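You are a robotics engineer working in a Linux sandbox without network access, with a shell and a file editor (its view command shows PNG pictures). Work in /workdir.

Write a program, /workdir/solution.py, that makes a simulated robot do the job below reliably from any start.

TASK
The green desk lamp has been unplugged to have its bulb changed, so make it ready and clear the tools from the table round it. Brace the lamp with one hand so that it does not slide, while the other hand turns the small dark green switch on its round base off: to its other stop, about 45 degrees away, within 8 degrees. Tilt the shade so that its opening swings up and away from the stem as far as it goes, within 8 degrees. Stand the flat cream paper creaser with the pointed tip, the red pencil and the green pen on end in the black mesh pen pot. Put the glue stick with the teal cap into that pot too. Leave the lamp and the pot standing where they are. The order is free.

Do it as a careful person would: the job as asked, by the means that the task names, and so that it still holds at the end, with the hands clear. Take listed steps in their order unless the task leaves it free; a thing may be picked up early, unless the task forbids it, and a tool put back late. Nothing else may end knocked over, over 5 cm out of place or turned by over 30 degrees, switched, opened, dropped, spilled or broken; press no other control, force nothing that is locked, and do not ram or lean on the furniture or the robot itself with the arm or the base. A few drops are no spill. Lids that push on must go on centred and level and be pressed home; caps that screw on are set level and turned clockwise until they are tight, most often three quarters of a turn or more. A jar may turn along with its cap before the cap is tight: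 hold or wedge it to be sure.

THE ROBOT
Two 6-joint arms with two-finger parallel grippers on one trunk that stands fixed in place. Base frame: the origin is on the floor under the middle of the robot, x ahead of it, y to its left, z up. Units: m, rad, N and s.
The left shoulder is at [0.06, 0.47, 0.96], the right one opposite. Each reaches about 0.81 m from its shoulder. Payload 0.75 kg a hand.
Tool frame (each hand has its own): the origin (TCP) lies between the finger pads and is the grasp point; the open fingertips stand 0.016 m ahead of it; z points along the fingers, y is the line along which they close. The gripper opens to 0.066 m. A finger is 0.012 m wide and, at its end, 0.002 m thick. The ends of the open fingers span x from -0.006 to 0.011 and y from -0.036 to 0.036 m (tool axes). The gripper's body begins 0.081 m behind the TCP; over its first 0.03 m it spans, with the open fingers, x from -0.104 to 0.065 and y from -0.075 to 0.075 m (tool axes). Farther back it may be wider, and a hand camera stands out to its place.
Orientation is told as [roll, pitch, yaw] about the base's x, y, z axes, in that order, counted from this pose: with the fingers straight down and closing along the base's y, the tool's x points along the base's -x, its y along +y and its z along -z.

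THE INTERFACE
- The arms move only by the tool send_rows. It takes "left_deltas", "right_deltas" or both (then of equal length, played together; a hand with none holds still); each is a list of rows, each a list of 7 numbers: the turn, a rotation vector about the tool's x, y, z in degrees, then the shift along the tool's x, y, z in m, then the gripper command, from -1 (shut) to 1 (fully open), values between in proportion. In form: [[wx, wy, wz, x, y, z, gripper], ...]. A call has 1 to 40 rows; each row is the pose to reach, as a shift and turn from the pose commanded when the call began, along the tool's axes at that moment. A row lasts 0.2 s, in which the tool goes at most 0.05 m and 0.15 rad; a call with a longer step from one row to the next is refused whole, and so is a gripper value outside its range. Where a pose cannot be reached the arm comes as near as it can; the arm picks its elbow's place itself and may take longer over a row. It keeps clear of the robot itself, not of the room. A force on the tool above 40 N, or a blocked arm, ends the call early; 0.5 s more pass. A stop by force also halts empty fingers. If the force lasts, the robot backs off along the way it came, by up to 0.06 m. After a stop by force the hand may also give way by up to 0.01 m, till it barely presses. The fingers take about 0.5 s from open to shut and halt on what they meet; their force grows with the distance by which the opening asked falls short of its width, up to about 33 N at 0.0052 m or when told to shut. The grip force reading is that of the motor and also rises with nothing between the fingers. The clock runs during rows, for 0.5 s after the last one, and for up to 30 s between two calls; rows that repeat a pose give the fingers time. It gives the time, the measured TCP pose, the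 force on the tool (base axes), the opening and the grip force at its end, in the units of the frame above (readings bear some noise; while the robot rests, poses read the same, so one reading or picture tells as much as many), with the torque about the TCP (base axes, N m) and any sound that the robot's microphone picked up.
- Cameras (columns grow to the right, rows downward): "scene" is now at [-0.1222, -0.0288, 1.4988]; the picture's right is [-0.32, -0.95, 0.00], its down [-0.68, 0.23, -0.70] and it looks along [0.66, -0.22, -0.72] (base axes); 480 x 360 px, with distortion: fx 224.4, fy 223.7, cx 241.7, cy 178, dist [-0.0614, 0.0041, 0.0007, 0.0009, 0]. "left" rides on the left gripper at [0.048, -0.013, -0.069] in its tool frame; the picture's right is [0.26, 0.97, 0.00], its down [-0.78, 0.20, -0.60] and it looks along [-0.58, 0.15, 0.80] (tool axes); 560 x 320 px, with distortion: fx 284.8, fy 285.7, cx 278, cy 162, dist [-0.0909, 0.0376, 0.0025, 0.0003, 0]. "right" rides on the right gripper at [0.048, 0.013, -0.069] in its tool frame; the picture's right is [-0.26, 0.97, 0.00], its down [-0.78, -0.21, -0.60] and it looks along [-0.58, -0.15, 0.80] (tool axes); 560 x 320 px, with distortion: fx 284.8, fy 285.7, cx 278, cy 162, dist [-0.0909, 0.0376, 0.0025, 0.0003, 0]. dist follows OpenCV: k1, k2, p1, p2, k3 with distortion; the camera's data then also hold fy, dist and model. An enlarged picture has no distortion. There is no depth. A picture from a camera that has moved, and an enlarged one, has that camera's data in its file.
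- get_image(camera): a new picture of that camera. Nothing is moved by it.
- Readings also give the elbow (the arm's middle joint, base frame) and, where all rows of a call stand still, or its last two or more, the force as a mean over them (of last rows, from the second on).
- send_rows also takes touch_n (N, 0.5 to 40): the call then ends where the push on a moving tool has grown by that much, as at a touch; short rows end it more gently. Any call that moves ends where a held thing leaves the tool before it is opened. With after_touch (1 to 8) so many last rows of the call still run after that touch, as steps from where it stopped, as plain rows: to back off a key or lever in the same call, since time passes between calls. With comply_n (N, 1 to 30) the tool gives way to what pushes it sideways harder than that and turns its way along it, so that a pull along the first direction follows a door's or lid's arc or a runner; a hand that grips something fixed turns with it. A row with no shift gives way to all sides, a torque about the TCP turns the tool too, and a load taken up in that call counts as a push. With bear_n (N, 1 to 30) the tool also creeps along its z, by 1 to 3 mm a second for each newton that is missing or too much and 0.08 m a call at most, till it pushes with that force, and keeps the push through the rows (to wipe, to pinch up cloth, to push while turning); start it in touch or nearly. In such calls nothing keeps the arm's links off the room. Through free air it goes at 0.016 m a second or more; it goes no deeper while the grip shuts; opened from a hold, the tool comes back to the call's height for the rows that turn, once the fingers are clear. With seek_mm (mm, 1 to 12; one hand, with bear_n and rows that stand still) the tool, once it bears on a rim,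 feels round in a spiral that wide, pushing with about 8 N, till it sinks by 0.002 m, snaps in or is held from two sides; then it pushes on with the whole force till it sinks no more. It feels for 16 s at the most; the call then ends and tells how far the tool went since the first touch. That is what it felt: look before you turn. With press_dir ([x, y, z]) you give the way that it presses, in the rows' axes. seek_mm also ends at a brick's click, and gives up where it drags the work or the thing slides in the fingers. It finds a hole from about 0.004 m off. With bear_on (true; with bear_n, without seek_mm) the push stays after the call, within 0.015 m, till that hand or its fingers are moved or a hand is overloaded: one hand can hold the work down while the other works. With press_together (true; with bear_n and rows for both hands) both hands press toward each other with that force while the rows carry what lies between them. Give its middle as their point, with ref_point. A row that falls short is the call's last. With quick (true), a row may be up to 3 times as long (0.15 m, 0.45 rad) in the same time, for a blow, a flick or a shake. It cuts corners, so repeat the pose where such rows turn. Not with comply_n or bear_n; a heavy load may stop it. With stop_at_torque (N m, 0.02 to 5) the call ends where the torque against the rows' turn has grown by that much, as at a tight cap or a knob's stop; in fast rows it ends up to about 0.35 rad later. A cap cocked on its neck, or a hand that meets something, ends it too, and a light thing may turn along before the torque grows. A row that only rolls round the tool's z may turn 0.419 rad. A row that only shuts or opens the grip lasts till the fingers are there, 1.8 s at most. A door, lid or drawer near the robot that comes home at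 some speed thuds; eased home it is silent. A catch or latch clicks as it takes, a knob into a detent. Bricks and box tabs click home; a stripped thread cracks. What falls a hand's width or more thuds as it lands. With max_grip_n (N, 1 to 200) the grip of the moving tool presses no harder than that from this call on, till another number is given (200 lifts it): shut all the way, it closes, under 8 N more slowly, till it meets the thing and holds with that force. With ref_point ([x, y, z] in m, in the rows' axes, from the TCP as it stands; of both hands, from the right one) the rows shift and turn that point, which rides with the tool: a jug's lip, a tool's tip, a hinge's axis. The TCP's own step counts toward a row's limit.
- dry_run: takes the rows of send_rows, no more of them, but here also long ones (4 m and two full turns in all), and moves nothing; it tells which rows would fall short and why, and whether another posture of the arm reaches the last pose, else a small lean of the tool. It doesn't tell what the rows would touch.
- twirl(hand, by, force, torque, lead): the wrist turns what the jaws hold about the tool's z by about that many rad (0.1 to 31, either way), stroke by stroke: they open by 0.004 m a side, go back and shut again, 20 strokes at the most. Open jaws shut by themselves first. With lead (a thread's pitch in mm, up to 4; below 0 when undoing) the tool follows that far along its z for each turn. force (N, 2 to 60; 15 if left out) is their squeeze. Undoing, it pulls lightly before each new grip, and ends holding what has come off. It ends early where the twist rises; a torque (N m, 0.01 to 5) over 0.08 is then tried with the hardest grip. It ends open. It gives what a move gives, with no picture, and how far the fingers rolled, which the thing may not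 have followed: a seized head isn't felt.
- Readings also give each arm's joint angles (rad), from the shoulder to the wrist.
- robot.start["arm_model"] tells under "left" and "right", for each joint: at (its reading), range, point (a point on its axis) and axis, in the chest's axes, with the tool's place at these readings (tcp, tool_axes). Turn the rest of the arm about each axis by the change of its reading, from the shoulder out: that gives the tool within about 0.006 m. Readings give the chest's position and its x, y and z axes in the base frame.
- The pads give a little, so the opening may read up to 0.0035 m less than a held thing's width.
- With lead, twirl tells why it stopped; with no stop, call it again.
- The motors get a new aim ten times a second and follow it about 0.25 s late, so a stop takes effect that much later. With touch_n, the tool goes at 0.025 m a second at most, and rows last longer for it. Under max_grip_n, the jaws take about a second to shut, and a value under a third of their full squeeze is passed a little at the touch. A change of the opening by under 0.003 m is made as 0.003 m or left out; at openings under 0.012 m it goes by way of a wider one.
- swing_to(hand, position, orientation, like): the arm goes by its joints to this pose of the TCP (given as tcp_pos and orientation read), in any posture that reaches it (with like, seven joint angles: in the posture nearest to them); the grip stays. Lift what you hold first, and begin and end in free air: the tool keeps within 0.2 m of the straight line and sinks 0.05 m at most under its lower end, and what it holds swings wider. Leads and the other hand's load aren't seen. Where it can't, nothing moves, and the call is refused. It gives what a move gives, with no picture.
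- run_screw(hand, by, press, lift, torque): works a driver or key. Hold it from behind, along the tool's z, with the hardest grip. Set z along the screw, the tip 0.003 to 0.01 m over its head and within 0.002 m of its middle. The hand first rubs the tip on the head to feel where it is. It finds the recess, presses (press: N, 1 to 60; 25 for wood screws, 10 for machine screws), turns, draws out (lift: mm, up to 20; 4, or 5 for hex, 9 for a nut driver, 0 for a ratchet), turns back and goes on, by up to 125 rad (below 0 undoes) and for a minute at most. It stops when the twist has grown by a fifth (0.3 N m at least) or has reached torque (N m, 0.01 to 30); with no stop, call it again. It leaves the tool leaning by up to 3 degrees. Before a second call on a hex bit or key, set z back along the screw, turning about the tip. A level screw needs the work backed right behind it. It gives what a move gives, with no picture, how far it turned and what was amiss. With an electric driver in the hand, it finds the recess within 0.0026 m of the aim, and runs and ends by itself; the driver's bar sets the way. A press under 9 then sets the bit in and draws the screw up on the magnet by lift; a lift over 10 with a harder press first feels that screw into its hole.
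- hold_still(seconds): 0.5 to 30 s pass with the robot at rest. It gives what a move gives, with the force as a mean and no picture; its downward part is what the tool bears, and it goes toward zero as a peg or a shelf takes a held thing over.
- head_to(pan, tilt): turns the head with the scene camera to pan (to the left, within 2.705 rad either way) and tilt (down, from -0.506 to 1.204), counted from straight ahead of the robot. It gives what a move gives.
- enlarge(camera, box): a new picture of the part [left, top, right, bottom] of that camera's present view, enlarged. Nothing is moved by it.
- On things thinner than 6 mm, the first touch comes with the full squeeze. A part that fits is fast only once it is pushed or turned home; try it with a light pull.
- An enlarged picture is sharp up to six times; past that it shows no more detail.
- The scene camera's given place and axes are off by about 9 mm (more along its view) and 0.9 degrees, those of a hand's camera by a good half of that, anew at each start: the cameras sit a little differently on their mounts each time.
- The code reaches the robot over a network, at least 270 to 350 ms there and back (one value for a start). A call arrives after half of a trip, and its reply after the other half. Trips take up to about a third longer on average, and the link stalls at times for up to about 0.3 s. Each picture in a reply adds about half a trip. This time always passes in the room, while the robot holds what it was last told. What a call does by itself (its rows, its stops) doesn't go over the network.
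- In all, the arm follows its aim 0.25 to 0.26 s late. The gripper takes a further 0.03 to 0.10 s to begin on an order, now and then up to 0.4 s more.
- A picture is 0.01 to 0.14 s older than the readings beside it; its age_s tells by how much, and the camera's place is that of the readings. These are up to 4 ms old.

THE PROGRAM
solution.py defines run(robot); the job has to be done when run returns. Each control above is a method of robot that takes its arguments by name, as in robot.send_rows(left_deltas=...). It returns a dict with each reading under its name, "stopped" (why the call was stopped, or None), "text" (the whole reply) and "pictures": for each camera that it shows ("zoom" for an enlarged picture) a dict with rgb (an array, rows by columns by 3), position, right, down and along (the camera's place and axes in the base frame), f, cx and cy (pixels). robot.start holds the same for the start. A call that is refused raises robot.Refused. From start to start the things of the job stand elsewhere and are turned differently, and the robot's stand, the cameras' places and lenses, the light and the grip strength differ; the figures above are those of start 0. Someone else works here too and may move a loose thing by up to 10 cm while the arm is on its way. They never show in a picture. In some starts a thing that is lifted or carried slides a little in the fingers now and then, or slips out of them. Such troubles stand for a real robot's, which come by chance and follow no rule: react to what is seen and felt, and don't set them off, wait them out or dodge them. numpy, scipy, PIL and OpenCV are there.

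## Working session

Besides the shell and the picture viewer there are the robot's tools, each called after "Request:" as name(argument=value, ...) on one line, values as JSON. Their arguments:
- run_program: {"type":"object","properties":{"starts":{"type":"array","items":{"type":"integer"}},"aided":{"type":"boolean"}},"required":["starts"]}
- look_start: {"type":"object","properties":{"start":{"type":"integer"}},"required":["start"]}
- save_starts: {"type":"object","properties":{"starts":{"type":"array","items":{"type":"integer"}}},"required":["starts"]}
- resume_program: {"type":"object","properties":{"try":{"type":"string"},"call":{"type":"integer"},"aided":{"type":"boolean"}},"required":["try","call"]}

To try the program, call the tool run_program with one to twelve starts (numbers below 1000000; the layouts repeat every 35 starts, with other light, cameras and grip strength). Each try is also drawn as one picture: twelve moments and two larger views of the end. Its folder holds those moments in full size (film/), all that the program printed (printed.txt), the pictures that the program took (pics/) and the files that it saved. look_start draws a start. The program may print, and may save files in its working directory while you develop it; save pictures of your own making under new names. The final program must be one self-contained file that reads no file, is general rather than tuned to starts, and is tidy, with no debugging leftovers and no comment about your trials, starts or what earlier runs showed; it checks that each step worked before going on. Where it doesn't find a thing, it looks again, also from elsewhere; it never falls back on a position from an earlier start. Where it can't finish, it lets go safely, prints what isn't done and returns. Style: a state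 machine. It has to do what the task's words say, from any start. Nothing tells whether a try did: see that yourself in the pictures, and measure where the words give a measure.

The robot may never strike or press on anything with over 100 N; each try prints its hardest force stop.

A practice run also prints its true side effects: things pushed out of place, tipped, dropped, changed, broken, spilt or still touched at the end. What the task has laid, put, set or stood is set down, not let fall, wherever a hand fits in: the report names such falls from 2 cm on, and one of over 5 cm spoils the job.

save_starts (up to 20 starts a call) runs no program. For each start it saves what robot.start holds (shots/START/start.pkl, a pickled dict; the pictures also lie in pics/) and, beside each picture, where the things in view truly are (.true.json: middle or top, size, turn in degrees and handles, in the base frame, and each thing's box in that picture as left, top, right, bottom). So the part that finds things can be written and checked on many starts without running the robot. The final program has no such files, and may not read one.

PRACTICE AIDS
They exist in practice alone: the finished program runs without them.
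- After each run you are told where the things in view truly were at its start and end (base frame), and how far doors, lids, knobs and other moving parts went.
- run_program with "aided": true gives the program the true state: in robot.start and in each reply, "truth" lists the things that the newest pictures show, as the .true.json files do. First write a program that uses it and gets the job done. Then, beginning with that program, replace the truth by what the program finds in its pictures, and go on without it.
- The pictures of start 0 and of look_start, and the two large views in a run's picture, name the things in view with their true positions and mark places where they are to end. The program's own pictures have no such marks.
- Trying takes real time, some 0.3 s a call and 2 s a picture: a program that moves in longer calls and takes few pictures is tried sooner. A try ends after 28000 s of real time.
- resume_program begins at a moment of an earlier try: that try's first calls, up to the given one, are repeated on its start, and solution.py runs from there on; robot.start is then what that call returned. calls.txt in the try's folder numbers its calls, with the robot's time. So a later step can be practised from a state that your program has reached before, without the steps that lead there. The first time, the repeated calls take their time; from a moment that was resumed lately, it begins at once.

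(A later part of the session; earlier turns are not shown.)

View /workdir/runs/026_start228/film.png

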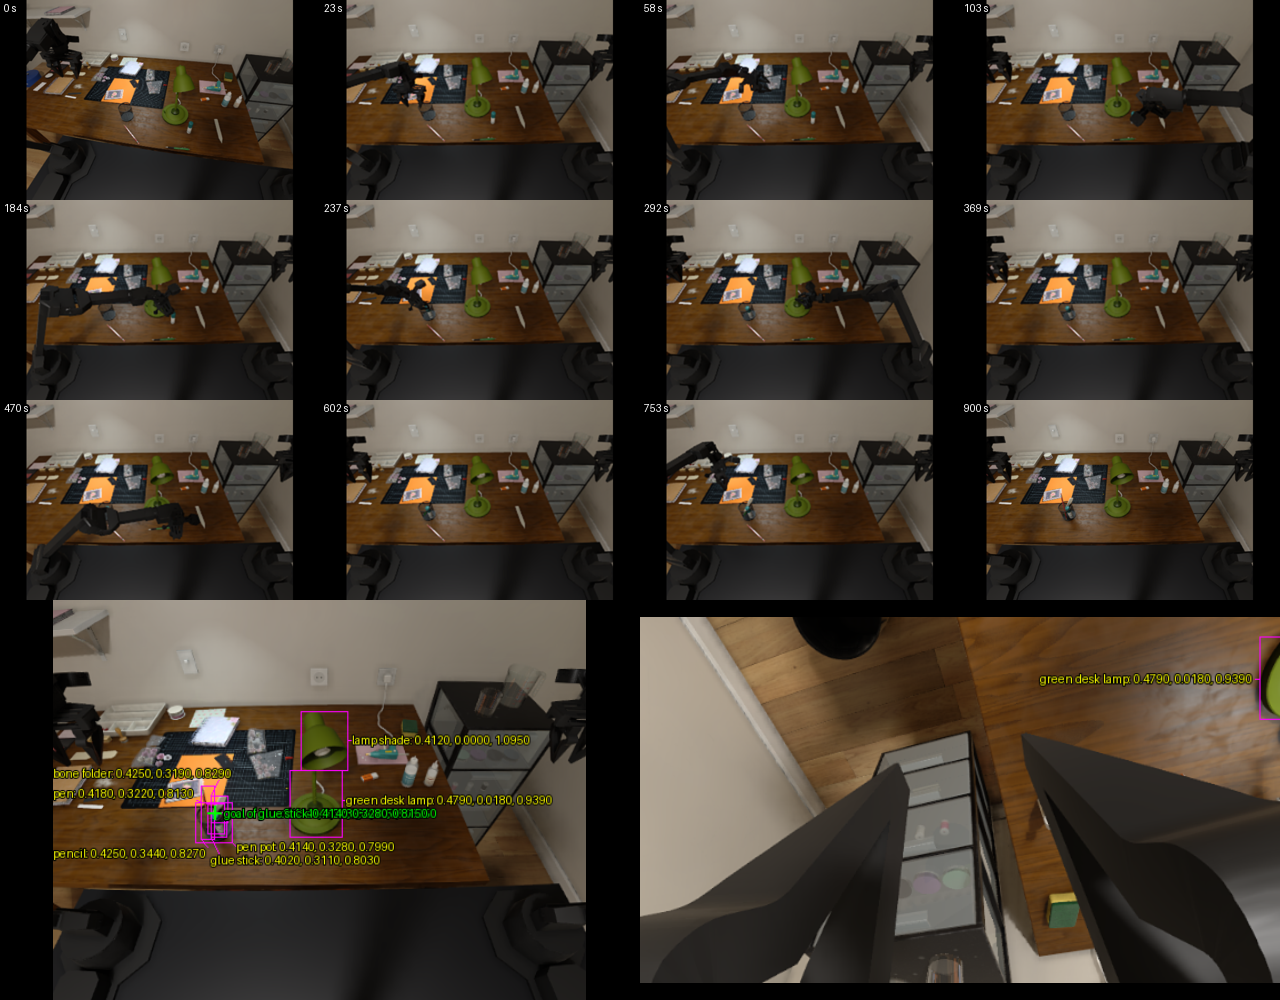

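Request:
run_program(starts=[232,233,234,235,236,237,238,239,240,241,242,243])

```text
start 232: the program ran to its end; ended at 800 s after 278 calls; force stops 0; side effects: none; picture: runs/027_start232/film.png
truly, at the start (base frame, m): green desk lamp middle [0.489, -0.015, 0.941], turned 106.0 degrees; lamp switch middle [0.522, -0.077, 0.791], turned to 45.0 degrees (shut 0.0, open 45.0); lamp shade middle [0.521, 0.015, 1.063], turned to 1.4 degrees (shut -35.0, open 20.0); bone folder middle [0.325, -0.214, 0.752], turned 84.0 degrees; pen pot middle [0.448, 0.251, 0.799], turned 46.0 degrees; pencil middle [0.354, 0.358, 0.754], turned 93.0 degrees; pen middle [0.271, 0.171, 0.755], turned -89.0 degrees; glue stick middle [0.287, -0.074, 0.798], turned 110.0 degrees
truly, at the end (base frame, m): green desk lamp middle [0.49, -0.01, 0.941], turned 103.0 degrees; lamp switch middle [0.529, -0.078, 0.783], turned to -0.0 degrees (shut 0.0, open 45.0); lamp shade middle [0.554, 0.026, 1.096], turned to -34.7 degrees (shut -35.0, open 20.0); bone folder middle [0.461, 0.253, 0.828], turned -126.0 degrees; pen pot middle [0.447, 0.251, 0.799], turned 47.0 degrees; pencil middle [0.449, 0.229, 0.828], turned -41.0 degrees; pen middle [0.441, 0.253, 0.813], turned 175.0 degrees; glue stick middle [0.45, 0.27, 0.802], turned -103.0 degrees
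truly, parts that move: lamp switch turns from 0 (shut) to 45 (open) degrees: 45 at the start, -0 to 45 on the way, -0 at the end; lamp shade turns from -35 (shut) to 20 (open) degrees: 1.4 at the start, -35 to 2.1 on the way, -34.7 at the end; glue gun trigger slides from 0 (shut) to 12 (open) mm: -0 at the start, -0 to -0 on the way, -0 at the end; glue gun switch slides from 0 (shut) to 7 (open) mm: 0 at the start, 0 to 0 on the way, 0 at the end
The job is done.

start 233: the program ran to its end; ended at 798 s after 265 calls; force stops 0; side effects: none; picture: runs/027_start233/film.png
truly, at the start (base frame, m): green desk lamp middle [0.491, -0.1, 0.939], turned -176.0 degrees; lamp shade middle [0.469, -0.064, 1.063], turned to 0.1 degrees (shut -35.0, open 20.0); bone folder middle [0.462, -0.268, 0.752], turned -33.0 degrees; pen pot middle [0.447, 0.174, 0.799], turned 137.0 degrees; pencil middle [0.32, 0.236, 0.754], turned 103.0 degrees; pen middle [0.345, 0.015, 0.755], turned -78.0 degrees; glue stick middle [0.271, -0.187, 0.798], turned 131.0 degrees
truly, at the end (base frame, m): green desk lamp middle [0.487, -0.1, 0.939], turned -177.0 degrees; lamp switch middle [0.56, -0.07, 0.782], turned to -0.0 degrees (shut 0.0, open 45.0); lamp shade middle [0.464, -0.034, 1.095], turned to -34.7 degrees (shut -35.0, open 20.0); bone folder middle [0.456, 0.171, 0.838], turned -134.0 degrees; pen pot middle [0.447, 0.174, 0.799], turned 137.0 degrees; pencil middle [0.453, 0.195, 0.828], turned 31.0 degrees; pen middle [0.44, 0.172, 0.813], turned 58.0 degrees; glue stick middle [0.452, 0.152, 0.802], turned 30.0 degrees
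truly, parts that move: lamp shade turns from -35 (shut) to 20 (open) degrees: 0.1 at the start, -35 to 0.8 on the way, -34.7 at the end; lamp switch turns from 0 (shut) to 45 (open) degrees: 45 at the start, 0 to 45 on the way, -0 at the end; glue gun switch slides from 0 (shut) to 7 (open) mm: 0 at the start, 0 to 0 on the way, 0 at the end; glue gun trigger slides from 0 (shut) to 12 (open) mm: -0 at the start, -0 to -0 on the way, -0 at the end
The job is done.

start 234: the program ran to its end; ended at 719 s after 242 calls; force stops 0; side effects: none; picture: runs/027_start234/film.png
truly, at the start (base frame, m): green desk lamp middle [0.573, -0.056, 0.943], turned 162.0 degrees; lamp shade middle [0.566, -0.01, 1.063], turned to 1.7 degrees (shut -35.0, open 20.0); bone folder middle [0.447, -0.293, 0.752], turned -140.0 degrees; pen pot middle [0.366, 0.233, 0.799], turned 170.0 degrees; pencil middle [0.354, 0.133, 0.754], turned -173.0 degrees; pen middle [0.36, 0.029, 0.755], turned -81.0 degrees; glue stick middle [0.384, -0.107, 0.798], turned -15.0 degrees
truly, at the end (base frame, m): green desk lamp middle [0.571, -0.051, 0.944], turned 160.0 degrees; lamp switch middle [0.647, -0.061, 0.785], turned to -0.0 degrees (shut 0.0, open 45.0); lamp shade middle [0.578, 0.026, 1.092], turned to -31.6 degrees (shut -35.0, open 20.0); bone folder middle [0.344, 0.229, 0.838], turned 151.0 degrees; pen pot middle [0.366, 0.233, 0.799], turned 170.0 degrees; pencil middle [0.352, 0.213, 0.831], turned -158.0 degrees; pen middle [0.361, 0.235, 0.812], turned -9.0 degrees; glue stick middle [0.359, 0.252, 0.803], turned 86.0 degrees
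truly, parts that move: lamp shade turns from -35 (shut) to 20 (open) degrees: 1.7 at the start, -31.9 to 2.6 on the way, -31.6 at the end; lamp switch turns from 0 (shut) to 45 (open) degrees: 45 at the start, 0 to 45 on the way, -0 at the end; glue gun switch slides from 0 (shut) to 7 (open) mm: 0 at the start, 0 to 0 on the way, 0 at the end
The job is done.

start 235: the program ran to its end; ended at 780 s after 267 calls; force stops 0; side effects: none; picture: runs/027_start235/film.png
truly, at the start (base frame, m): green desk lamp middle [0.53, -0.063, 0.939], turned -90.0 degrees; lamp shade middle [0.492, -0.083, 1.063], turned to 0.0 degrees (shut -35.0, open 20.0); bone folder middle [0.49, -0.293, 0.752], turned -103.0 degrees; pen pot middle [0.442, 0.28, 0.799], turned -65.0 degrees; pencil middle [0.318, 0.27, 0.754], turned -57.0 degrees; pen middle [0.343, 0.1, 0.755], turned 46.0 degrees; glue stick middle [0.34, -0.107, 0.798], turned 171.0 degrees
truly, at the end (base frame, m): green desk lamp middle [0.529, -0.065, 0.939], turned -91.0 degrees; lamp shade middle [0.463, -0.083, 1.094], turned to -33.6 degrees (shut -35.0, open 20.0); bone folder middle [0.443, 0.296, 0.83], turned 135.0 degrees; pen pot middle [0.442, 0.28, 0.799], turned -65.0 degrees; pencil middle [0.444, 0.257, 0.83], turned 83.0 degrees; pen middle [0.441, 0.276, 0.813], turned 56.0 degrees; glue stick middle [0.424, 0.283, 0.803], turned 132.0 degrees
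truly, parts that move: lamp shade turns from -35 (shut) to 20 (open) degrees: 0 at the start, -35 to 0.7 on the way, -33.6 at the end; lamp switch turns from 0 (shut) to 45 (open) degrees: 45 at the start, 0 to 45 on the way, -0 at the end; glue gun switch slides from 0 (shut) to 7 (open) mm: 0 at the start, 0 to 0 on the way, 0 at the end; glue gun trigger slides from 0 (shut) to 12 (open) mm: -0 at the start, -0 to -0 on the way, -0 at the end
The job is done.

start 236: the program ran to its end; ended at 790 s after 265 calls; force stops 0; side effects: none; picture: runs/027_start236/film.png
truly, at the start (base frame, m): green desk lamp middle [0.567, -0.13, 0.939], turned 16.0 degrees; lamp switch middle [0.506, -0.166, 0.79], turned to 45.0 degrees (shut 0.0, open 45.0); lamp shade middle [0.597, -0.161, 1.063], turned to 0.1 degrees (shut -35.0, open 20.0); bone folder middle [0.506, -0.337, 0.752], turned 18.0 degrees; pen pot middle [0.531, 0.043, 0.799], turned -18.0 degrees; pencil middle [0.388, 0.251, 0.754], turned 98.0 degrees; pen middle [0.373, -0.06, 0.755], turned -35.0 degrees; glue stick middle [0.375, -0.175, 0.798], turned 180.0 degrees
truly, at the end (base frame, m): green desk lamp middle [0.568, -0.129, 0.939], turned 18.0 degrees; lamp switch middle [0.504, -0.177, 0.782], turned to -0.0 degrees (shut 0.0, open 45.0); lamp shade middle [0.607, -0.187, 1.095], turned to -34.7 degrees (shut -35.0, open 20.0); bone folder middle [0.554, 0.04, 0.837], turned 131.0 degrees; pen pot middle [0.53, 0.044, 0.799], turned -17.0 degrees; pencil middle [0.512, 0.029, 0.83], turned -92.0 degrees; pen middle [0.526, 0.04, 0.813], turned 80.0 degrees; glue stick middle [0.541, 0.03, 0.802], turned 53.0 degrees
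truly, parts that move: lamp switch turns from 0 (shut) to 45 (open) degrees: 45 at the start, 0 to 45 on the way, -0 at the end; lamp shade turns from -35 (shut) to 20 (open) degrees: 0.1 at the start, -35 to 0.7 on the way, -34.7 at the end; glue gun switch slides from 0 (shut) to 7 (open) mm: 0 at the start, 0 to 0 on the way, 0 at the end; glue gun trigger slides from 0 (shut) to 12 (open) mm: -0 at the start, -0 to -0 on the way, -0 at the end
The job is done.

start 237: the program ran to its end; ended at 868 s after 279 calls; force stops 0; side effects: none; picture: runs/027_start237/film.png
truly, at the start (base frame, m): green desk lamp middle [0.534, -0.059, 0.939], turned -96.0 degrees; lamp switch middle [0.524, 0.011, 0.79], turned to 45.0 degrees (shut 0.0, open 45.0); lamp shade middle [0.494, -0.075, 1.063], turned to 0.0 degrees (shut -35.0, open 20.0); bone folder middle [0.497, -0.311, 0.752], turned -107.0 degrees; pen pot middle [0.382, 0.305, 0.799], turned -95.0 degrees; pencil middle [0.449, 0.122, 0.754], turned 158.0 degrees; pen middle [0.314, -0.01, 0.755], turned -102.0 degrees; glue stick middle [0.404, -0.042, 0.798], turned -130.0 degrees
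truly, at the end (base frame, m): green desk lamp middle [0.532, -0.059, 0.939], turned -96.0 degrees; lamp shade middle [0.463, -0.071, 1.095], turned to -34.8 degrees (shut -35.0, open 20.0); bone folder middle [0.39, 0.294, 0.829], turned -68.0 degrees; pen pot middle [0.382, 0.305, 0.799], turned -95.0 degrees; pencil middle [0.407, 0.296, 0.83], turned 103.0 degrees; pen middle [0.383, 0.296, 0.814], turned 42.0 degrees; glue stick middle [0.363, 0.302, 0.803], turned 139.0 degrees
truly, parts that move: lamp switch turns from 0 (shut) to 45 (open) degrees: 45 at the start, 0 to 45 on the way, -0 at the end; lamp shade turns from -35 (shut) to 20 (open) degrees: 0 at the start, -35 to 0.6 on the way, -34.8 at the end; glue gun trigger slides from 0 (shut) to 12 (open) mm: -0 at the start, -0 to -0 on the way, -0 at the end; glue gun switch slides from 0 (shut) to 7 (open) mm: 0 at the start, 0 to 0 on the way, 0 at the end
Setback in take: the right arm was stopped: stopped in row 7 (right hand): the held thing left the tool; the commanded pose is now the measured one.
The job is done.

start 238: the program ran to its end; ended at 826 s after 266 calls; force stops 0; side effects: none; picture: runs/027_start238/film.png
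truly, at the start (base frame, m): green desk lamp middle [0.53, -0.03, 0.939], turned -90.0 degrees; lamp switch middle [0.512, 0.039, 0.79], turned to 45.0 degrees (shut 0.0, open 45.0); lamp shade middle [0.492, -0.05, 1.063], turned to 0.1 degrees (shut -35.0, open 20.0); bone folder middle [0.448, -0.231, 0.752], turned 19.0 degrees; pen pot middle [0.454, 0.19, 0.799], turned -143.0 degrees; pencil middle [0.292, 0.314, 0.754], turned 89.0 degrees; pen middle [0.361, -0.003, 0.755], turned -42.0 degrees; glue stick middle [0.416, -0.128, 0.798], turned -160.0 degrees
truly, at the end (base frame, m): green desk lamp middle [0.528, -0.032, 0.939], turned -91.0 degrees; lamp switch middle [0.504, 0.043, 0.782], turned to -0.0 degrees (shut 0.0, open 45.0); lamp shade middle [0.462, -0.05, 1.093], turned to -32.7 degrees (shut -35.0, open 20.0); bone folder middle [0.461, 0.175, 0.829], turned 164.0 degrees; pen pot middle [0.454, 0.19, 0.799], turned -143.0 degrees; pencil middle [0.447, 0.206, 0.84], turned 95.0 degrees; pen middle [0.46, 0.188, 0.812], turned 148.0 degrees; glue stick middle [0.473, 0.199, 0.802], turned -33.0 degrees
truly, parts that move: lamp switch turns from 0 (shut) to 45 (open) degrees: 45 at the start, 0 to 45 on the way, -0 at the end; lamp shade turns from -35 (shut) to 20 (open) degrees: 0.1 at the start, -34.1 to 0.7 on the way, -32.7 at the end
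The job is done.

start 239: the program ran to its end; ended at 939 s after 311 calls; force stops 0; side effects: none; picture: runs/027_start239/film.png
truly, at the start (base frame, m): green desk lamp middle [0.53, -0.03, 0.939], turned -90.0 degrees; lamp shade middle [0.492, -0.05, 1.063], turned to 0.1 degrees (shut -35.0, open 20.0); bone folder middle [0.399, -0.245, 0.752], turned 165.0 degrees; pen pot middle [0.469, 0.26, 0.799], turned -57.0 degrees; pencil middle [0.344, 0.263, 0.754], turned -60.0 degrees; pen middle [0.34, -0.141, 0.755], turned 9.0 degrees; glue stick middle [0.449, -0.159, 0.798], turned 152.0 degrees
truly, at the end (base frame, m): green desk lamp middle [0.53, -0.032, 0.939], turned -91.0 degrees; lamp switch middle [0.505, 0.043, 0.782], turned to -0.0 degrees (shut 0.0, open 45.0); lamp shade middle [0.463, -0.05, 1.095], turned to -34.6 degrees (shut -35.0, open 20.0); bone folder middle [0.458, 0.255, 0.827], turned -12.0 degrees; pen pot middle [0.469, 0.26, 0.799], turned -57.0 degrees; pencil middle [0.492, 0.246, 0.834], turned 129.0 degrees; pen middle [0.473, 0.266, 0.812], turned -160.0 degrees; glue stick middle [0.466, 0.283, 0.802], turned 99.0 degrees
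truly, parts that move: lamp shade turns from -35 (shut) to 20 (open) degrees: 0.1 at the start, -35 to 0.7 on the way, -34.6 at the end; lamp switch turns from 0 (shut) to 45 (open) degrees: 45 at the start, 0 to 45 on the way, -0 at the end
The job is done.

start 240: the program ran to its end; ended at 752 s after 249 calls; force stops 0; side effects: none; picture: runs/027_start240/film.png
truly, at the start (base frame, m): green desk lamp middle [0.468, -0.084, 0.939], turned 149.0 degrees; lamp switch middle [0.536, -0.104, 0.79], turned to 45.0 degrees (shut 0.0, open 45.0); lamp shade middle [0.47, -0.041, 1.063], turned to 0.1 degrees (shut -35.0, open 20.0); bone folder middle [0.3, -0.319, 0.752], turned -107.0 degrees; pen pot middle [0.38, 0.184, 0.799], turned -121.0 degrees; pencil middle [0.318, 0.311, 0.754], turned -179.0 degrees; pen middle [0.267, 0.111, 0.755], turned 81.0 degrees; glue stick middle [0.307, 0.002, 0.798], turned 50.0 degrees
truly, at the end (base frame, m): green desk lamp middle [0.463, -0.082, 0.939], turned 149.0 degrees; lamp switch middle [0.541, -0.098, 0.782], turned to -0.0 degrees (shut 0.0, open 45.0); lamp shade middle [0.481, -0.014, 1.095], turned to -34.7 degrees (shut -35.0, open 20.0); bone folder middle [0.395, 0.179, 0.838], turned -94.0 degrees; pen pot middle [0.38, 0.184, 0.799], turned -120.0 degrees; pencil middle [0.355, 0.178, 0.831], turned -114.0 degrees; pen middle [0.371, 0.183, 0.812], turned 57.0 degrees; glue stick middle [0.38, 0.164, 0.803], turned -13.0 degrees
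truly, parts that move: lamp switch turns from 0 (shut) to 45 (open) degrees: 45 at the start, 0 to 45 on the way, -0 at the end; lamp shade turns from -35 (shut) to 20 (open) degrees: 0.1 at the start, -35 to 0.7 on the way, -34.7 at the end; glue gun switch slides from 0 (shut) to 7 (open) mm: 0 at the start, 0 to 0 on the way, 0 at the end; glue gun trigger slides from 0 (shut) to 12 (open) mm: -0 at the start, -0 to -0 on the way, -0 at the end
The job is done.

start 241: the program ran to its end; ended at 1157 s after 373 calls; force stops 0; side effects: none; picture: runs/027_start241/film.png
truly, at the start (base frame, m): green desk lamp middle [0.425, -0.015, 0.939], turned 179.0 degrees; lamp switch middle [0.494, 0.001, 0.79], turned to 45.0 degrees (shut 0.0, open 45.0); lamp shade middle [0.406, 0.023, 1.063], turned to 0.1 degrees (shut -35.0, open 20.0); bone folder middle [0.293, -0.256, 0.752], turned 65.0 degrees; pen pot middle [0.463, 0.152, 0.799], turned 88.0 degrees; pencil middle [0.36, 0.238, 0.754], turned 62.0 degrees; pen middle [0.303, 0.115, 0.755], turned -160.0 degrees; glue stick middle [0.394, -0.216, 0.798], turned -139.0 degrees
truly, at the end (base frame, m): green desk lamp middle [0.425, -0.015, 0.939], turned 179.0 degrees; lamp switch middle [0.5, 0.009, 0.782], turned to -0.0 degrees (shut 0.0, open 45.0); lamp shade middle [0.407, 0.052, 1.095], turned to -34.7 degrees (shut -35.0, open 20.0); bone folder middle [0.456, 0.13, 0.827], turned 89.0 degrees; pen pot middle [0.458, 0.14, 0.799], turned 82.0 degrees; pencil middle [0.469, 0.117, 0.832], turned -80.0 degrees; pen middle [0.449, 0.132, 0.813], turned -90.0 degrees; glue stick middle [0.48, 0.149, 0.802], turned -174.0 degrees
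truly, parts that move: lamp switch turns from 0 (shut) to 45 (open) degrees: 45 at the start, 0 to 45 on the way, -0 at the end; lamp shade turns from -35 (shut) to 20 (open) degrees: 0.1 at the start, -35 to 0.8 on the way, -34.7 at the end; glue gun switch slides from 0 (shut) to 7 (open) mm: 0 at the start, 0 to 0 on the way, 0 at the end; glue gun trigger slides from 0 (shut) to 12 (open) mm: -0 at the start, -0 to -0 on the way, -0 at the end
Setback in reach: the glue stick is not where it was.
Setback in reach: the glue stick is not where it was.
Setback in reach: the glue stick is not where it was.
Setback in take: the fingers missed the pen.
Setback in search: the pen is not to be seen.
Setback in reach: the glue stick is not where it was.
The job is done.

start 242: the program ran to its end; ended at 850 s after 273 calls; force stops 0; side effects: none; picture: runs/027_start242/film.png
truly, at the start (base frame, m): green desk lamp middle [0.48, -0.03, 0.939], turned -90.0 degrees; lamp switch middle [0.462, 0.039, 0.79], turned to 45.0 degrees (shut 0.0, open 45.0); lamp shade middle [0.442, -0.05, 1.063], turned to 0.1 degrees (shut -35.0, open 20.0); bone folder middle [0.466, -0.234, 0.752], turned 102.0 degrees; pen pot middle [0.387, 0.228, 0.799], turned 81.0 degrees; pencil middle [0.396, 0.128, 0.754], turned 180.0 degrees; pen middle [0.309, -0.026, 0.755], turned -179.0 degrees; glue stick middle [0.259, -0.141, 0.798], turned -79.0 degrees
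truly, at the end (base frame, m): green desk lamp middle [0.479, -0.031, 0.939], turned -91.0 degrees; lamp switch middle [0.454, 0.044, 0.782], turned to -0.0 degrees (shut 0.0, open 45.0); lamp shade middle [0.412, -0.049, 1.095], turned to -34.7 degrees (shut -35.0, open 20.0); bone folder middle [0.408, 0.224, 0.835], turned 123.0 degrees; pen pot middle [0.387, 0.228, 0.799], turned 81.0 degrees; pencil middle [0.391, 0.254, 0.832], turned 26.0 degrees; pen middle [0.375, 0.226, 0.813], turned -113.0 degrees; glue stick middle [0.397, 0.21, 0.802], turned 16.0 degrees
truly, parts that move: lamp switch turns from 0 (shut) to 45 (open) degrees: 45 at the start, -0 to 45 on the way, -0 at the end; lamp shade turns from -35 (shut) to 20 (open) degrees: 0.1 at the start, -35 to 0.5 on the way, -34.7 at the end
The job is done.

start 243: the program ran to its end; ended at 726 s after 245 calls; force stops 0; side effects: none; picture: runs/027_start243/film.png
truly, at the start (base frame, m): green desk lamp middle [0.51, -0.012, 0.941], turned 112.0 degrees; lamp switch middle [0.549, -0.071, 0.791], turned to 45.0 degrees (shut 0.0, open 45.0); lamp shade middle [0.539, 0.021, 1.063], turned to 1.0 degrees (shut -35.0, open 20.0); bone folder middle [0.44, -0.277, 0.752], turned -86.0 degrees; pen pot middle [0.472, 0.212, 0.799], turned -164.0 degrees; pencil middle [0.379, 0.371, 0.754], turned -15.0 degrees; pen middle [0.31, 0.074, 0.755], turned -93.0 degrees; glue stick middle [0.329, -0.03, 0.798], turned -19.0 degrees
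truly, at the end (base frame, m): green desk lamp middle [0.508, -0.011, 0.941], turned 111.0 degrees; lamp switch middle [0.556, -0.073, 0.783], turned to -0.0 degrees (shut 0.0, open 45.0); lamp shade middle [0.566, 0.032, 1.096], turned to -34.7 degrees (shut -35.0, open 20.0); bone folder middle [0.474, 0.197, 0.828], turned 142.0 degrees; pen pot middle [0.472, 0.212, 0.799], turned -164.0 degrees; pencil middle [0.451, 0.215, 0.827], turned 37.0 degrees; pen middle [0.477, 0.208, 0.812], turned 130.0 degrees; glue stick middle [0.491, 0.222, 0.802], turned 73.0 degrees
truly, parts that move: lamp switch turns from 0 (shut) to 45 (open) degrees: 45 at the start, 0 to 45 on the way, -0 at the end; lamp shade turns from -35 (shut) to 20 (open) degrees: 1 at the start, -35 to 1.9 on the way, -34.7 at the end; glue gun trigger slides from 0 (shut) to 12 (open) mm: -0 at the start, -0 to -0 on the way, -0 at the end; glue gun switch slides from 0 (shut) to 7 (open) mm: 0 at the start, 0 to 0 on the way, 0 at the end
Setback in reach: the pen is not where it was.
The job is done.
```

```bash
cd /workdir && md5sum solution.py && ls runs/027_start241 runs/027_start241/film && cat runs/027_start241/printed.txt && ls runs/027_start241/pics | wc -l && cut -c1-170 runs/027_start241/calls.txt | sed -n 1,20p
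```

```text
cdeb1b7b3d8d6e0c7561198c5c36cbe5  solution.py
runs/027_start241:
calls.txt
film
film.png
pics
printed.txt
solution.py

runs/027_start241/film:
00_0s.png
01_28s.png
02_65s.png
03_144s.png
04_200s.png
05_277s.png
06_348s.png
07_432s.png
08_554s.png
09_775s.png
10_962s.png
11_1157s.png
Setback in reach: the glue stick is not where it was.
Setback in reach: the glue stick is not where it was.
Setback in reach: the glue stick is not where it was.
Setback in take: the fingers missed the pen.
Setback in search: the pen is not to be seen.
Setback in reach: the glue stick is not where it was.
The job is done.
332
1 1.7 s send_rows
2 2.7 s swing_to
3 4.5 s send_rows
4 5.5 s swing_to
5 7.0 s head_to
6 7.3 s get_image
7 7.7 s enlarge
8 8.2 s enlarge
9 8.6 s enlarge
10 9.0 s enlarge
11 9.5 s enlarge
12 9.9 s enlarge
13 10.3 s enlarge
14 10.8 s enlarge
15 11.8 s enlarge
16 12.2 s enlarge
17 20.4 s send_rows
18 20.7 s get_image
19 21.7 s get_image
20 27.6 s send_rows
```

View /workdir/runs/027_start241/film.png

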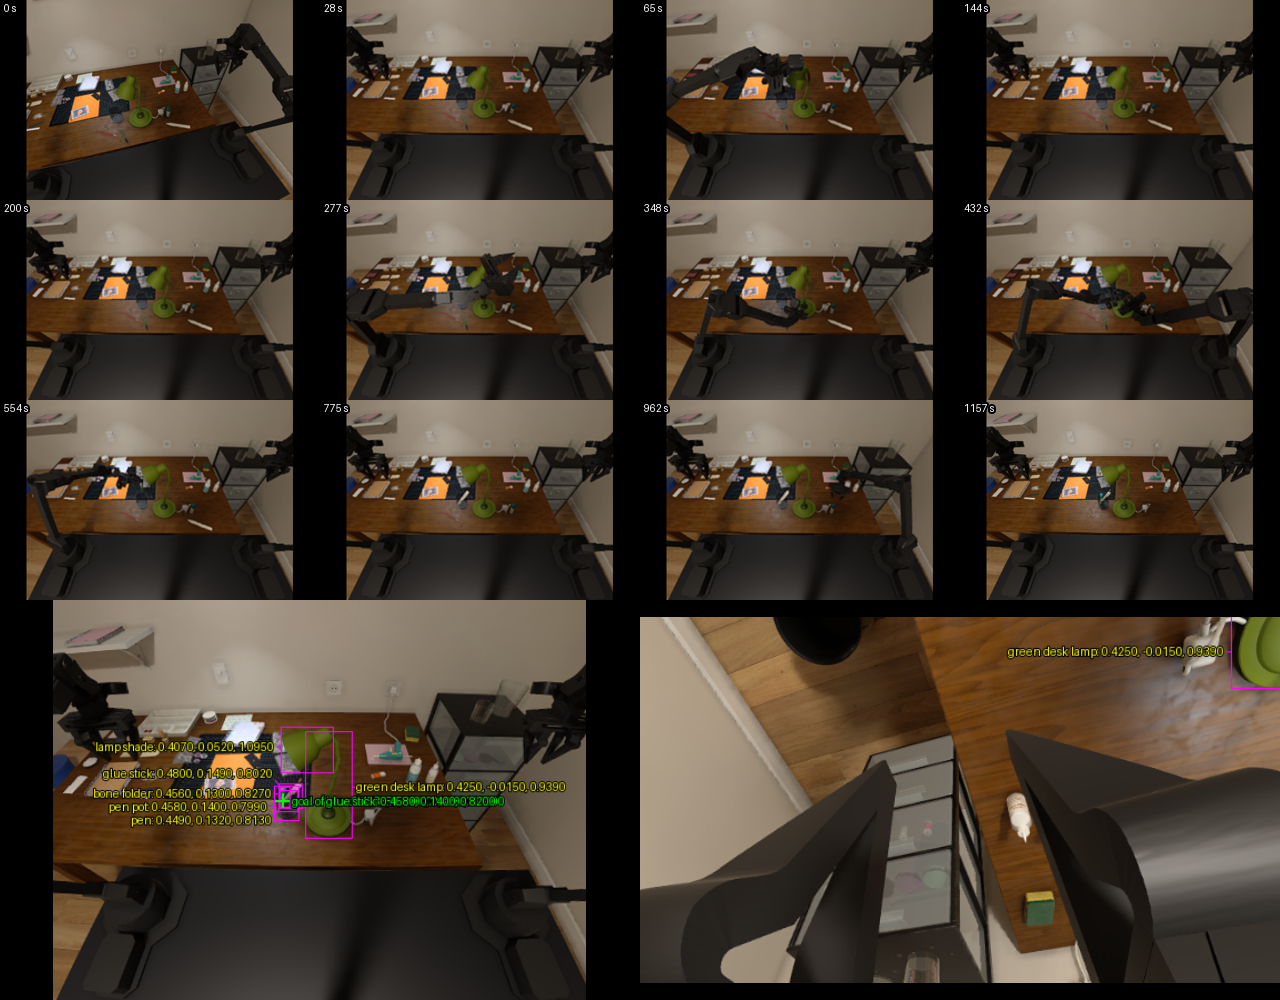

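```bash
cd /workdir && wc -l src/*.py && cat src/70_job.py
```

```text
   147 src/10_geometry.py
   351 src/20_views.py
   486 src/30_things.py
   199 src/40_planning.py
   219 src/50_arm.py
   337 src/60_plans.py
   406 src/70_job.py
  2145 total


# ---------------------------------------------------------------- the job

class Job:
    """The state machine. Each state is a method that returns the next state, or None at the end."""

    ATTEMPTS = 7
    CLOSE_ENOUGH = {"switch": np.radians(6), "shade": np.radians(4)}

    def __init__(self, robot):
        self.rig = Rig(robot)
        self.desk = Desk(self.rig)
        self.lamp, self.pot, self.arms = self.desk.lamp, self.desk.pot, self.desk.arms
        self.tools = {tool.name: tool for tool in self.desk.tools}
        # The glue stick goes first: it stands near the lamp and is easily knocked over.
        self.attempts = dict.fromkeys(["glue stick", "switch", "shade", "pen", "paper creaser", "pencil"], 0)
        self.task, self.plan, self.grasp = None, None, None
        self.failed, self.setbacks = None, 0

    def run(self):
        state = self.calibrate
        while state:
            try:
                state = state()
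            except Trouble as trouble:
                print(f"Setback in {state.__name__}: {trouble}.")
                self.failed, self.setbacks = state, self.setbacks + 1
                state = self.recover if self.setbacks < 6 else self.give_up if self.setbacks == 6 else self.report

    @property
    def tool(self):
        return self.tools.get(self.task)

    def done(self, task):
        if task in self.tools:
            return self.tools[task].place == "pot" and not self.pot.lost
        return self.lamp.angles[task] < self.CLOSE_ENOUGH[task]

    # Moves and looks that several states use

    def go(self, arm, q):
        """Move through free air."""
        arm.follow(self.desk.space(arm).route(arm.joints(), q), 0.25)

    def carry(self, q):
        arm, grip = self.grasp.arm, self.grasp.grip
        space = self.desk.space(arm, None, self.tool, grip)
        arm.follow(space.route(arm.joints(), q, partial(self.desk.drop_risk, arm, grip)), 0.18)

    def withdraw(self, arm):
        """Let go, and take the hand away from what it worked on and out of the scene camera's view."""
        if arm.holds():
            arm.set_opening(arm.opening() + GOING)
        arm.back_off()
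        if travel(arm.joints(), HOME) > 0.05:
            self.go(arm, HOME)
        if not arm.anchored:
            arm.anchor()

    def look(self, arm, target, distance, direction):
        self.go(arm, self.desk.plan_look(arm, np.array(target), distance, direction).q[0])
        if arm.opening() < MAX_OPENING - 0.01:
            arm.set_opening(MAX_OPENING)
        if not self.rig.calibration.matches[arm.side]:
            self.rig.calibration.fit_fingertips(arm.side, self.rig.picture(arm.name))
        return self.rig.hand_look(arm)

    def look_round(self, find):
        """Look with the hands' cameras from one place after another, till find(views) succeeds."""
        places, distance = ((0.4, 0.35, 0.2), (0.4, 0.08, 0.0), (0.62, 0.15, 0.3)), 0.36 if self.lamp.found else 0.58
        for arm in self.arms:
            found = any(find([self.look(arm, (x, y * arm.side, TABLE), distance, (ahead, -0.4 * arm.side, -1))])
                        for x, y, ahead in places)
            self.withdraw(arm)
            if found:
                return True
        return False

    def pot_close_up(self):
        return self.rig.close_up([ring(self.pot.centre, 0.14), ring(self.pot.centre + 0.2 * UP, 0.08)])

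    def part_close_up(self, part):
        if part == "switch":
            return self.rig.close_up(ring(self.lamp.frame()[0] + 0.02 * UP, 0.11))
        return self.rig.close_up(ring(self.lamp.part_frame("shade")[0] - 0.05 * UP, 0.15))

    def locate(self, tool, table_views, pot_views=()):
        """Decide from the pictures whether a tool is on the table or in the pot. Tells whether it was seen."""
        outside = tool.sight_on_table(table_views)
        plain = min(outside.clarity, outside.seen) > 0.5 and length((outside.centre - self.pot.centre)[:2]) > Pot.RADIUS
        # Glare can wash a tool's colour out, so a faint trace will do where it lay before.
        if not plain and tool.place == "table" and evidence(table_views, tool.outline, tool.centre, tool.axes)[0] > 0.2:
            return True
        inside = None if plain and tool.place == "table" else tool.sight_in_pot(pot_views or table_views, self.pot)
        if plain and (inside is None or outside.clarity > inside.clarity + 0.2):
            tool.put("table", outside.centre, outside.axes)
        elif pot_views and inside.clarity > (0.2 if tool.place == "pot" else 0.3):
            tool.put("pot", inside.centre, inside.axes)
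        else:
            tool.place = None
        return tool.place is not None

    def fresh_table(self):
        self.desk.table = TableMap(self.rig.tiles([0.17, 0.72], [-0.5, 0.0, 0.5]))
        return self.desk.table

    def find_lamp(self, views):
        views = views + [self.part_close_up("shade") if self.lamp.found
                         else self.rig.calibration.scene_view(self.rig.overview)]
        if not self.lamp.find(views) and not self.look_round(lambda more: self.lamp.find(more + views)):
            raise Trouble("the lamp is not to be seen")

    def track_lamp(self, table):
        """Tells whether the base and the shade are both seen about where they were."""
        shade = self.part_close_up("shade")
        return self.lamp.track([table, shade]) and self.lamp.measure("shade", [shade])

    def survey(self, hand_views=(), pot_view=None):
        """Find the lamp, the pot and the tools again, those in the pot only if there is a view into it."""
        table, stood = self.fresh_table(), self.pot.centre
        if not (self.desk.clutter and self.track_lamp(table)):
            self.find_lamp([table, *hand_views])
            self.lamp.measure("shade", [self.part_close_up("shade")])
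        self.pot.lost = not (self.pot.find([table]) or self.pot.find([table], True) or self.look_round(self.pot.find))
        if self.pot.lost:
            raise Trouble("the pot is not to be seen")
        pot_views = [self.pot_close_up(), pot_view] if pot_view else []
        for tool in self.desk.tools:
            if tool.place == "pot" and not pot_view:
                tool.centre = tool.centre + self.pot.centre - stood
            elif not self.locate(tool, [table] + pot_views[1:] * (tool.place != "table"), pot_views) and hand_views:
                self.locate(tool, hand_views)

    def survey_with_pot(self):
        arm = min(self.arms, key=lambda arm: length(shoulder(arm.side) - self.pot.centre))
        self.withdraw(self.desk.other(arm))
        view = self.look(arm, self.pot.centre + 0.08 * UP, 0.27, (0, -0.35 * arm.side, -1))
        self.withdraw(arm)
        self.survey(pot_view=view)

    def sight_lamp(self, arm, low):
        """Look at the lamp from close by, at its base if low. Gives by how much it seems shifted to that hand."""
        before = self.lamp.place.copy()
        hand, scene = self.rig.hand_look(arm), self.part_close_up("switch")
        if not self.lamp.track([scene]) or length((self.lamp.place - before)[:2]) > 0.012:
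            raise Trouble("the lamp has been moved")
        if low:
            self.lamp.track([scene, hand])
        return self.lamp.offset(hand, 0.002 if low else 0.005)

    def sight_grip(self, more_points=np.zeros((0, 3))):
        """See how the tool lies in the fingers now. Gives the scene camera's view."""
        arm, tool = self.grasp.arm, self.tool
        if not arm.holds():
            raise Trouble(f"the {tool.name} is no longer in the fingers")
        hand = self.rig.hand_look(arm).unmasked()
        tcp, axes = arm.pose()
        scene = self.rig.close_up(np.r_[ring(tcp + axes @ self.grasp.grip[0], 0.13), more_points])
        found = tool.sight_in_grip(scene, hand, tcp, axes, self.grasp.grip)
        slid = length(tool.balls(found.centre, found.axes) - tool.balls(*self.held_pose())).max()
        if found.clarity > 0.25 and slid > 0.006:
            self.grasp.grip = relative(tcp, axes, found.centre, found.axes)
        return scene

    def held_pose(self):
        tcp, axes = self.grasp.arm.pose()
        return tcp + axes @ self.grasp.grip[0], axes @ self.grasp.grip[1]

    def sight_grip_and_pot(self):
        scene = self.sight_grip(ring(self.pot.centre, 0.14))
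        if not self.pot.find([scene]) and not self.pot.hidden(scene):
            raise Trouble("the pot is not to be seen")

    def lower(self, tcp):
        """Lower the held tool along the planned way. Gives where its foot is then seen, from the pot's middle."""
        arm = self.grasp.arm
        arm.way_out = [self.plan.tcps[0] - tcp]
        arm.line(tcp, self.plan.axes, 0.06, free=False)
        self.sight_grip_and_pot()
        self.tool.put("hand", *self.held_pose())
        return self.tool.end(-1) - self.pot.centre

    # States: getting ready and choosing

    def calibrate(self):
        """Map the table and match each hand's pictures with it: one from afar, then two from near the lamp."""
        calibration, looks = self.rig.calibration, []
        for arm in self.arms:
            arm.follow([arm.joints(), HOME], free=False)
            arm.anchor()
        self.rig.map_table()
        for near in (False, True):
            self.find_lamp([self.fresh_table()])
            x, y, _ = self.lamp.frame()[0]
            for arm in self.arms:
                side = arm.side
                aims = [((x, y + 0.07 * side), (-0.1, -0.8 * side)), ((x - 0.07, y + 0.05 * side), (0.7, -0.2 * side))]
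                for target, slant in aims if near else [((0.36, 0.32 * side), (0.15, 0))]:
                    view = self.look(arm, (*target, TABLE), 0.3, (*slant, -1))
                    looks.append((view, side, arm.read_joints(), calibration.play[side]))
                self.withdraw(arm)
        if not all(calibration.matches.values()):
            raise Trouble("a hand's pictures don't match the table")
        views = [View(view.picture, *calibration.hand_pose(side, q, play=play), view.clear)
                 for view, side, q, play in looks]
        self.survey(views)
        self.desk.note_surroundings(views)
        return self.choose

    def review(self):
        for arm in self.arms:
            self.withdraw(arm)
        self.survey()
        return self.choose

    def choose(self):
        """Take the next task in order; one that keeps failing lets the others go first."""
        left = [task for task, count in self.attempts.items() if count < self.ATTEMPTS and not self.done(task)]
        if not left:
            return self.report
        self.task, self.setbacks = min(left, key=lambda task: self.attempts[task] // 3), 0
        self.attempts[self.task] += 1
        if self.tool is None:
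            return self.brace
        return self.reach if self.tool.place else self.search

    def search(self):
        tool = self.tool
        self.survey_with_pot()
        if not tool.place and not self.look_round(partial(self.locate, tool)):
            self.attempts[self.task] += 2
            raise Trouble(f"the {tool.name} is not to be seen")
        return self.reach if tool.place == "table" else self.choose

    # States: the lamp

    def brace(self):
        self.plan = self.desk.plan_braced_push(self.task)
        brace, planned = self.plan.brace, self.lamp.frame()[0]
        arm = brace.arm
        arm.set_opening(0.045)
        self.go(arm, brace.q[0])
        shift = self.sight_lamp(arm, low=True) + self.lamp.frame()[0] - planned
        arm.way_out = [-HOVER * brace.axes[:, 2]]
        arm.line(brace.tcps[-1] + shift, brace.axes, settle=True)
        arm.set_opening(0.0)
        if not 0.005 < arm.opening() < 0.018:
            raise Trouble("the fingers missed the stem")
        return self.push

    def push(self):
        push, arm = self.plan.push, self.plan.push.arm
        arm.set_opening(0.0)
        self.go(arm, push.q[0])
        shift = self.sight_lamp(arm, low=self.task == "switch")
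        tcps = self.desk.push_path(self.task, push.axes[None], push.offsets[None], push.overlaps[None], 5)[0][0] + shift
        q = solve_line(arm.side, tcps, push.axes)[0]
        arm.way_out = [-HOVER * push.axes[:, 2]]
        arm.line(tcps[1], push.axes, settle=True)
        arm.way_out.insert(0, 2.5 * PUSHES[self.task][1] * unit(tcps[2] - tcps[-1]))
        arm.press_along(np.r_[q[3:], q[-1:]])
        arm.back_off()
        return self.check_part

    def check_part(self):
        """Measure the part's angle; unless it is seen at its stop, look at it again along its hinge."""
        arm, part = self.plan.push.arm, self.task
        hand = self.rig.hand_look(arm)
        self.withdraw(arm)
        if not (self.lamp.measure(part, [hand, self.part_close_up(part)]) and self.done(part)):
            self.withdraw(self.desk.other(arm))
            pivot, hinge = self.lamp.part_frame(part)[0], self.lamp.hinge(part)
            hand = self.look(arm, pivot, 0.22, np.sign(hinge @ (pivot - shoulder(arm.side))) * hinge - 0.7 * UP)
            self.withdraw(arm)
            self.lamp.measure(part, [hand, self.part_close_up(part)])
        return self.review

    # States: the tools

    def reach(self):
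        tool = self.tool
        self.grasp = self.desk.plan_grasp(tool)
        arm = self.grasp.arm
        arm.set_opening(self.grasp.opening)
        self.go(arm, self.grasp.q[0])
        hand = self.rig.hand_look(arm)
        found = tool.sight_nearby([hand, hand, self.rig.close_up(ring(tool.centre, 0.13))])
        if found.clarity < 0.45:
            tool.place = None
            raise Trouble(f"the {tool.name} is not where it was")
        as_planned = length(found.centre - tool.centre) < 0.015
        tool.put("table", found.centre, found.axes)
        if as_planned:
            return self.take
        self.withdraw(arm)
        return self.choose

    def take(self):
        tool, arm = self.tool, self.grasp.arm
        tcp, axes = hand_for(self.grasp.grip, tool.centre, tool.axes)
        arm.way_out = [-HOVER * axes[:, 2]]
        arm.line(tcp - 0.008 * axes[:, 2] + 0.002 * UP, axes, settle=True)
        arm.line(tcp - 0.002 * UP * (tool.thickness < 0.012), axes, 0.03, free=False)
        if arm.force()[2] > 10:
            arm.line(arm.pose()[0], free=False)
        arm.set_opening(0.0)
        if not tool.thickness - 0.005 < arm.opening() < tool.width + 0.004 or not arm.holds():
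            raise Trouble(f"the fingers missed the {tool.name}")
        tool.place, arm.way_out = "hand", self.desk.plan_lift(arm, tool, self.grasp.grip)
        arm.back_off()
        self.sight_grip()
        return self.put_down if self.grasp.takers else self.aim

    def aim(self):
        """Bring the tool over the pot, and keep correcting till both are seen where the plan has them."""
        tool, arm, near = self.tool, self.grasp.arm, None
        for _ in range(5):
            self.plan = best_of(self.desk.gentlest_insert(arm, tool, self.grasp.grip, finely=True, near=near),
                                f"there is no way into the pot with the {tool.name}")
            pot, grip, near = self.pot.centre, self.grasp.grip, self.plan.q[0]
            self.carry(near)
            self.sight_grip_and_pot()
            slid = length(tool.balls(*grip) - tool.balls(*self.grasp.grip)).max()
            if length(self.pot.centre - pot) < 0.008 and slid < 0.008:
                foot = self.plan.axes.T @ (self.plan.feet - self.plan.tcps[3])
                moved = self.grasp.grip[0] + self.grasp.grip[1] @ grip[1].T @ (foot - grip[0]) - foot
                self.plan.tcps = self.plan.tcps + self.pot.centre - pot - self.plan.axes @ moved
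                self.plan.feet = self.plan.feet + self.pot.centre - pot
                return self.enter
        raise Trouble(f"the {tool.name} doesn't stay over the pot")

    def enter(self):
        """Go only just past the rim at first: a foot that has caught on something would lever the pot over."""
        plan = self.plan
        self.grasp.arm.line(plan.tcps[0] - 0.01 * plan.upward, plan.axes, settle=True)
        meant = plan.feet + plan.tcps[1] - plan.tcps[3] - self.pot.centre
        if length((self.lower(plan.tcps[1]) - meant) / [0.01, 0.01, 0.006]) > 1:
            raise Trouble(f"the {self.tool.name} did not pass the pot's mouth freely")
        return self.insert

    def insert(self):
        foot = self.lower(self.plan.tcps[3])
        if length(foot[:2]) > Pot.RADIUS - 0.002 or TABLE + foot[2] > self.plan.feet[2] + 0.018:
            raise Trouble(f"the {self.tool.name} did not go down into the pot")
        return self.release

    def release(self):
        tool, arm, plan = self.tool, self.grasp.arm, self.plan
        tool.place = "pot"
        arm.way_out = [plan.tcps[5] - plan.tcps[4], 0.04 * UP]
        arm.set_opening(tool.width + GOING)
        arm.back_off()
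        return self.check_pot

    def check_pot(self):
        self.survey_with_pot()
        return self.choose

    def put_down(self):
        tool, arm, takers = self.tool, self.grasp.arm, self.grasp.takers
        self.grasp.takers = ()
        plan = best_of(self.desk.plan_put_down(arm, tool, self.grasp.grip, takers),
                       f"there is no room to lay the {tool.name} down")
        self.carry(plan.q[-1])
        self.sight_grip()
        tcp, axes = hand_for(self.grasp.grip, plan.centre, plan.tool_axes)
        arm.line(tcp + 0.015 * UP, axes, settle=True)
        arm.way_out = [0.06 * UP]
        arm.line(tcp, axes, 0.03, free=False)
        tool.put("table", plan.centre, plan.tool_axes)
        arm.way_out = [-HOVER * axes[:, 2]]
        arm.set_opening(tool.width + GOING)
        return self.review

    # States: setbacks and the end

    def recover(self):
        """Set down what is held, come clear of everything and look afresh."""
        self.rig.call("hold_still", seconds=1.0)
        if self.tool and self.tool.place == "hand":
            if self.grasp.arm.holds():
                self.grasp.arm.back_off()
                lay_down = self.grasp.takers or self.failed == self.put_down or self.setbacks > 2
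                return self.put_down if lay_down else self.aim
            self.tool.place = None
        return self.review if self.desk.clutter else self.calibrate

    def give_up(self):
        for arm in self.arms:
            if self.tool and self.tool.place == "hand" and arm is self.grasp.arm:
                tcp, axes = arm.pose()
                lowest = (tcp + self.tool.balls(*self.grasp.grip)[:, :3] @ axes.T)[:, 2].min()
                arm.line(tcp - (lowest - TABLE - self.tool.thickness / 2) * UP, speed=0.04, free=False)
                self.tool.place, arm.way_out = None, [0.08 * UP]
            self.withdraw(arm)
        return self.report

    def report(self):
        undone = [f"the {task} is not {'in the pot' if task in self.tools else 'at its stop'}"
                  for task in self.attempts if not self.done(task)]
        print("Not done: " + "; ".join(undone) + "." if undone else "The job is done.")


def run(robot):
    Job(robot).run()
```

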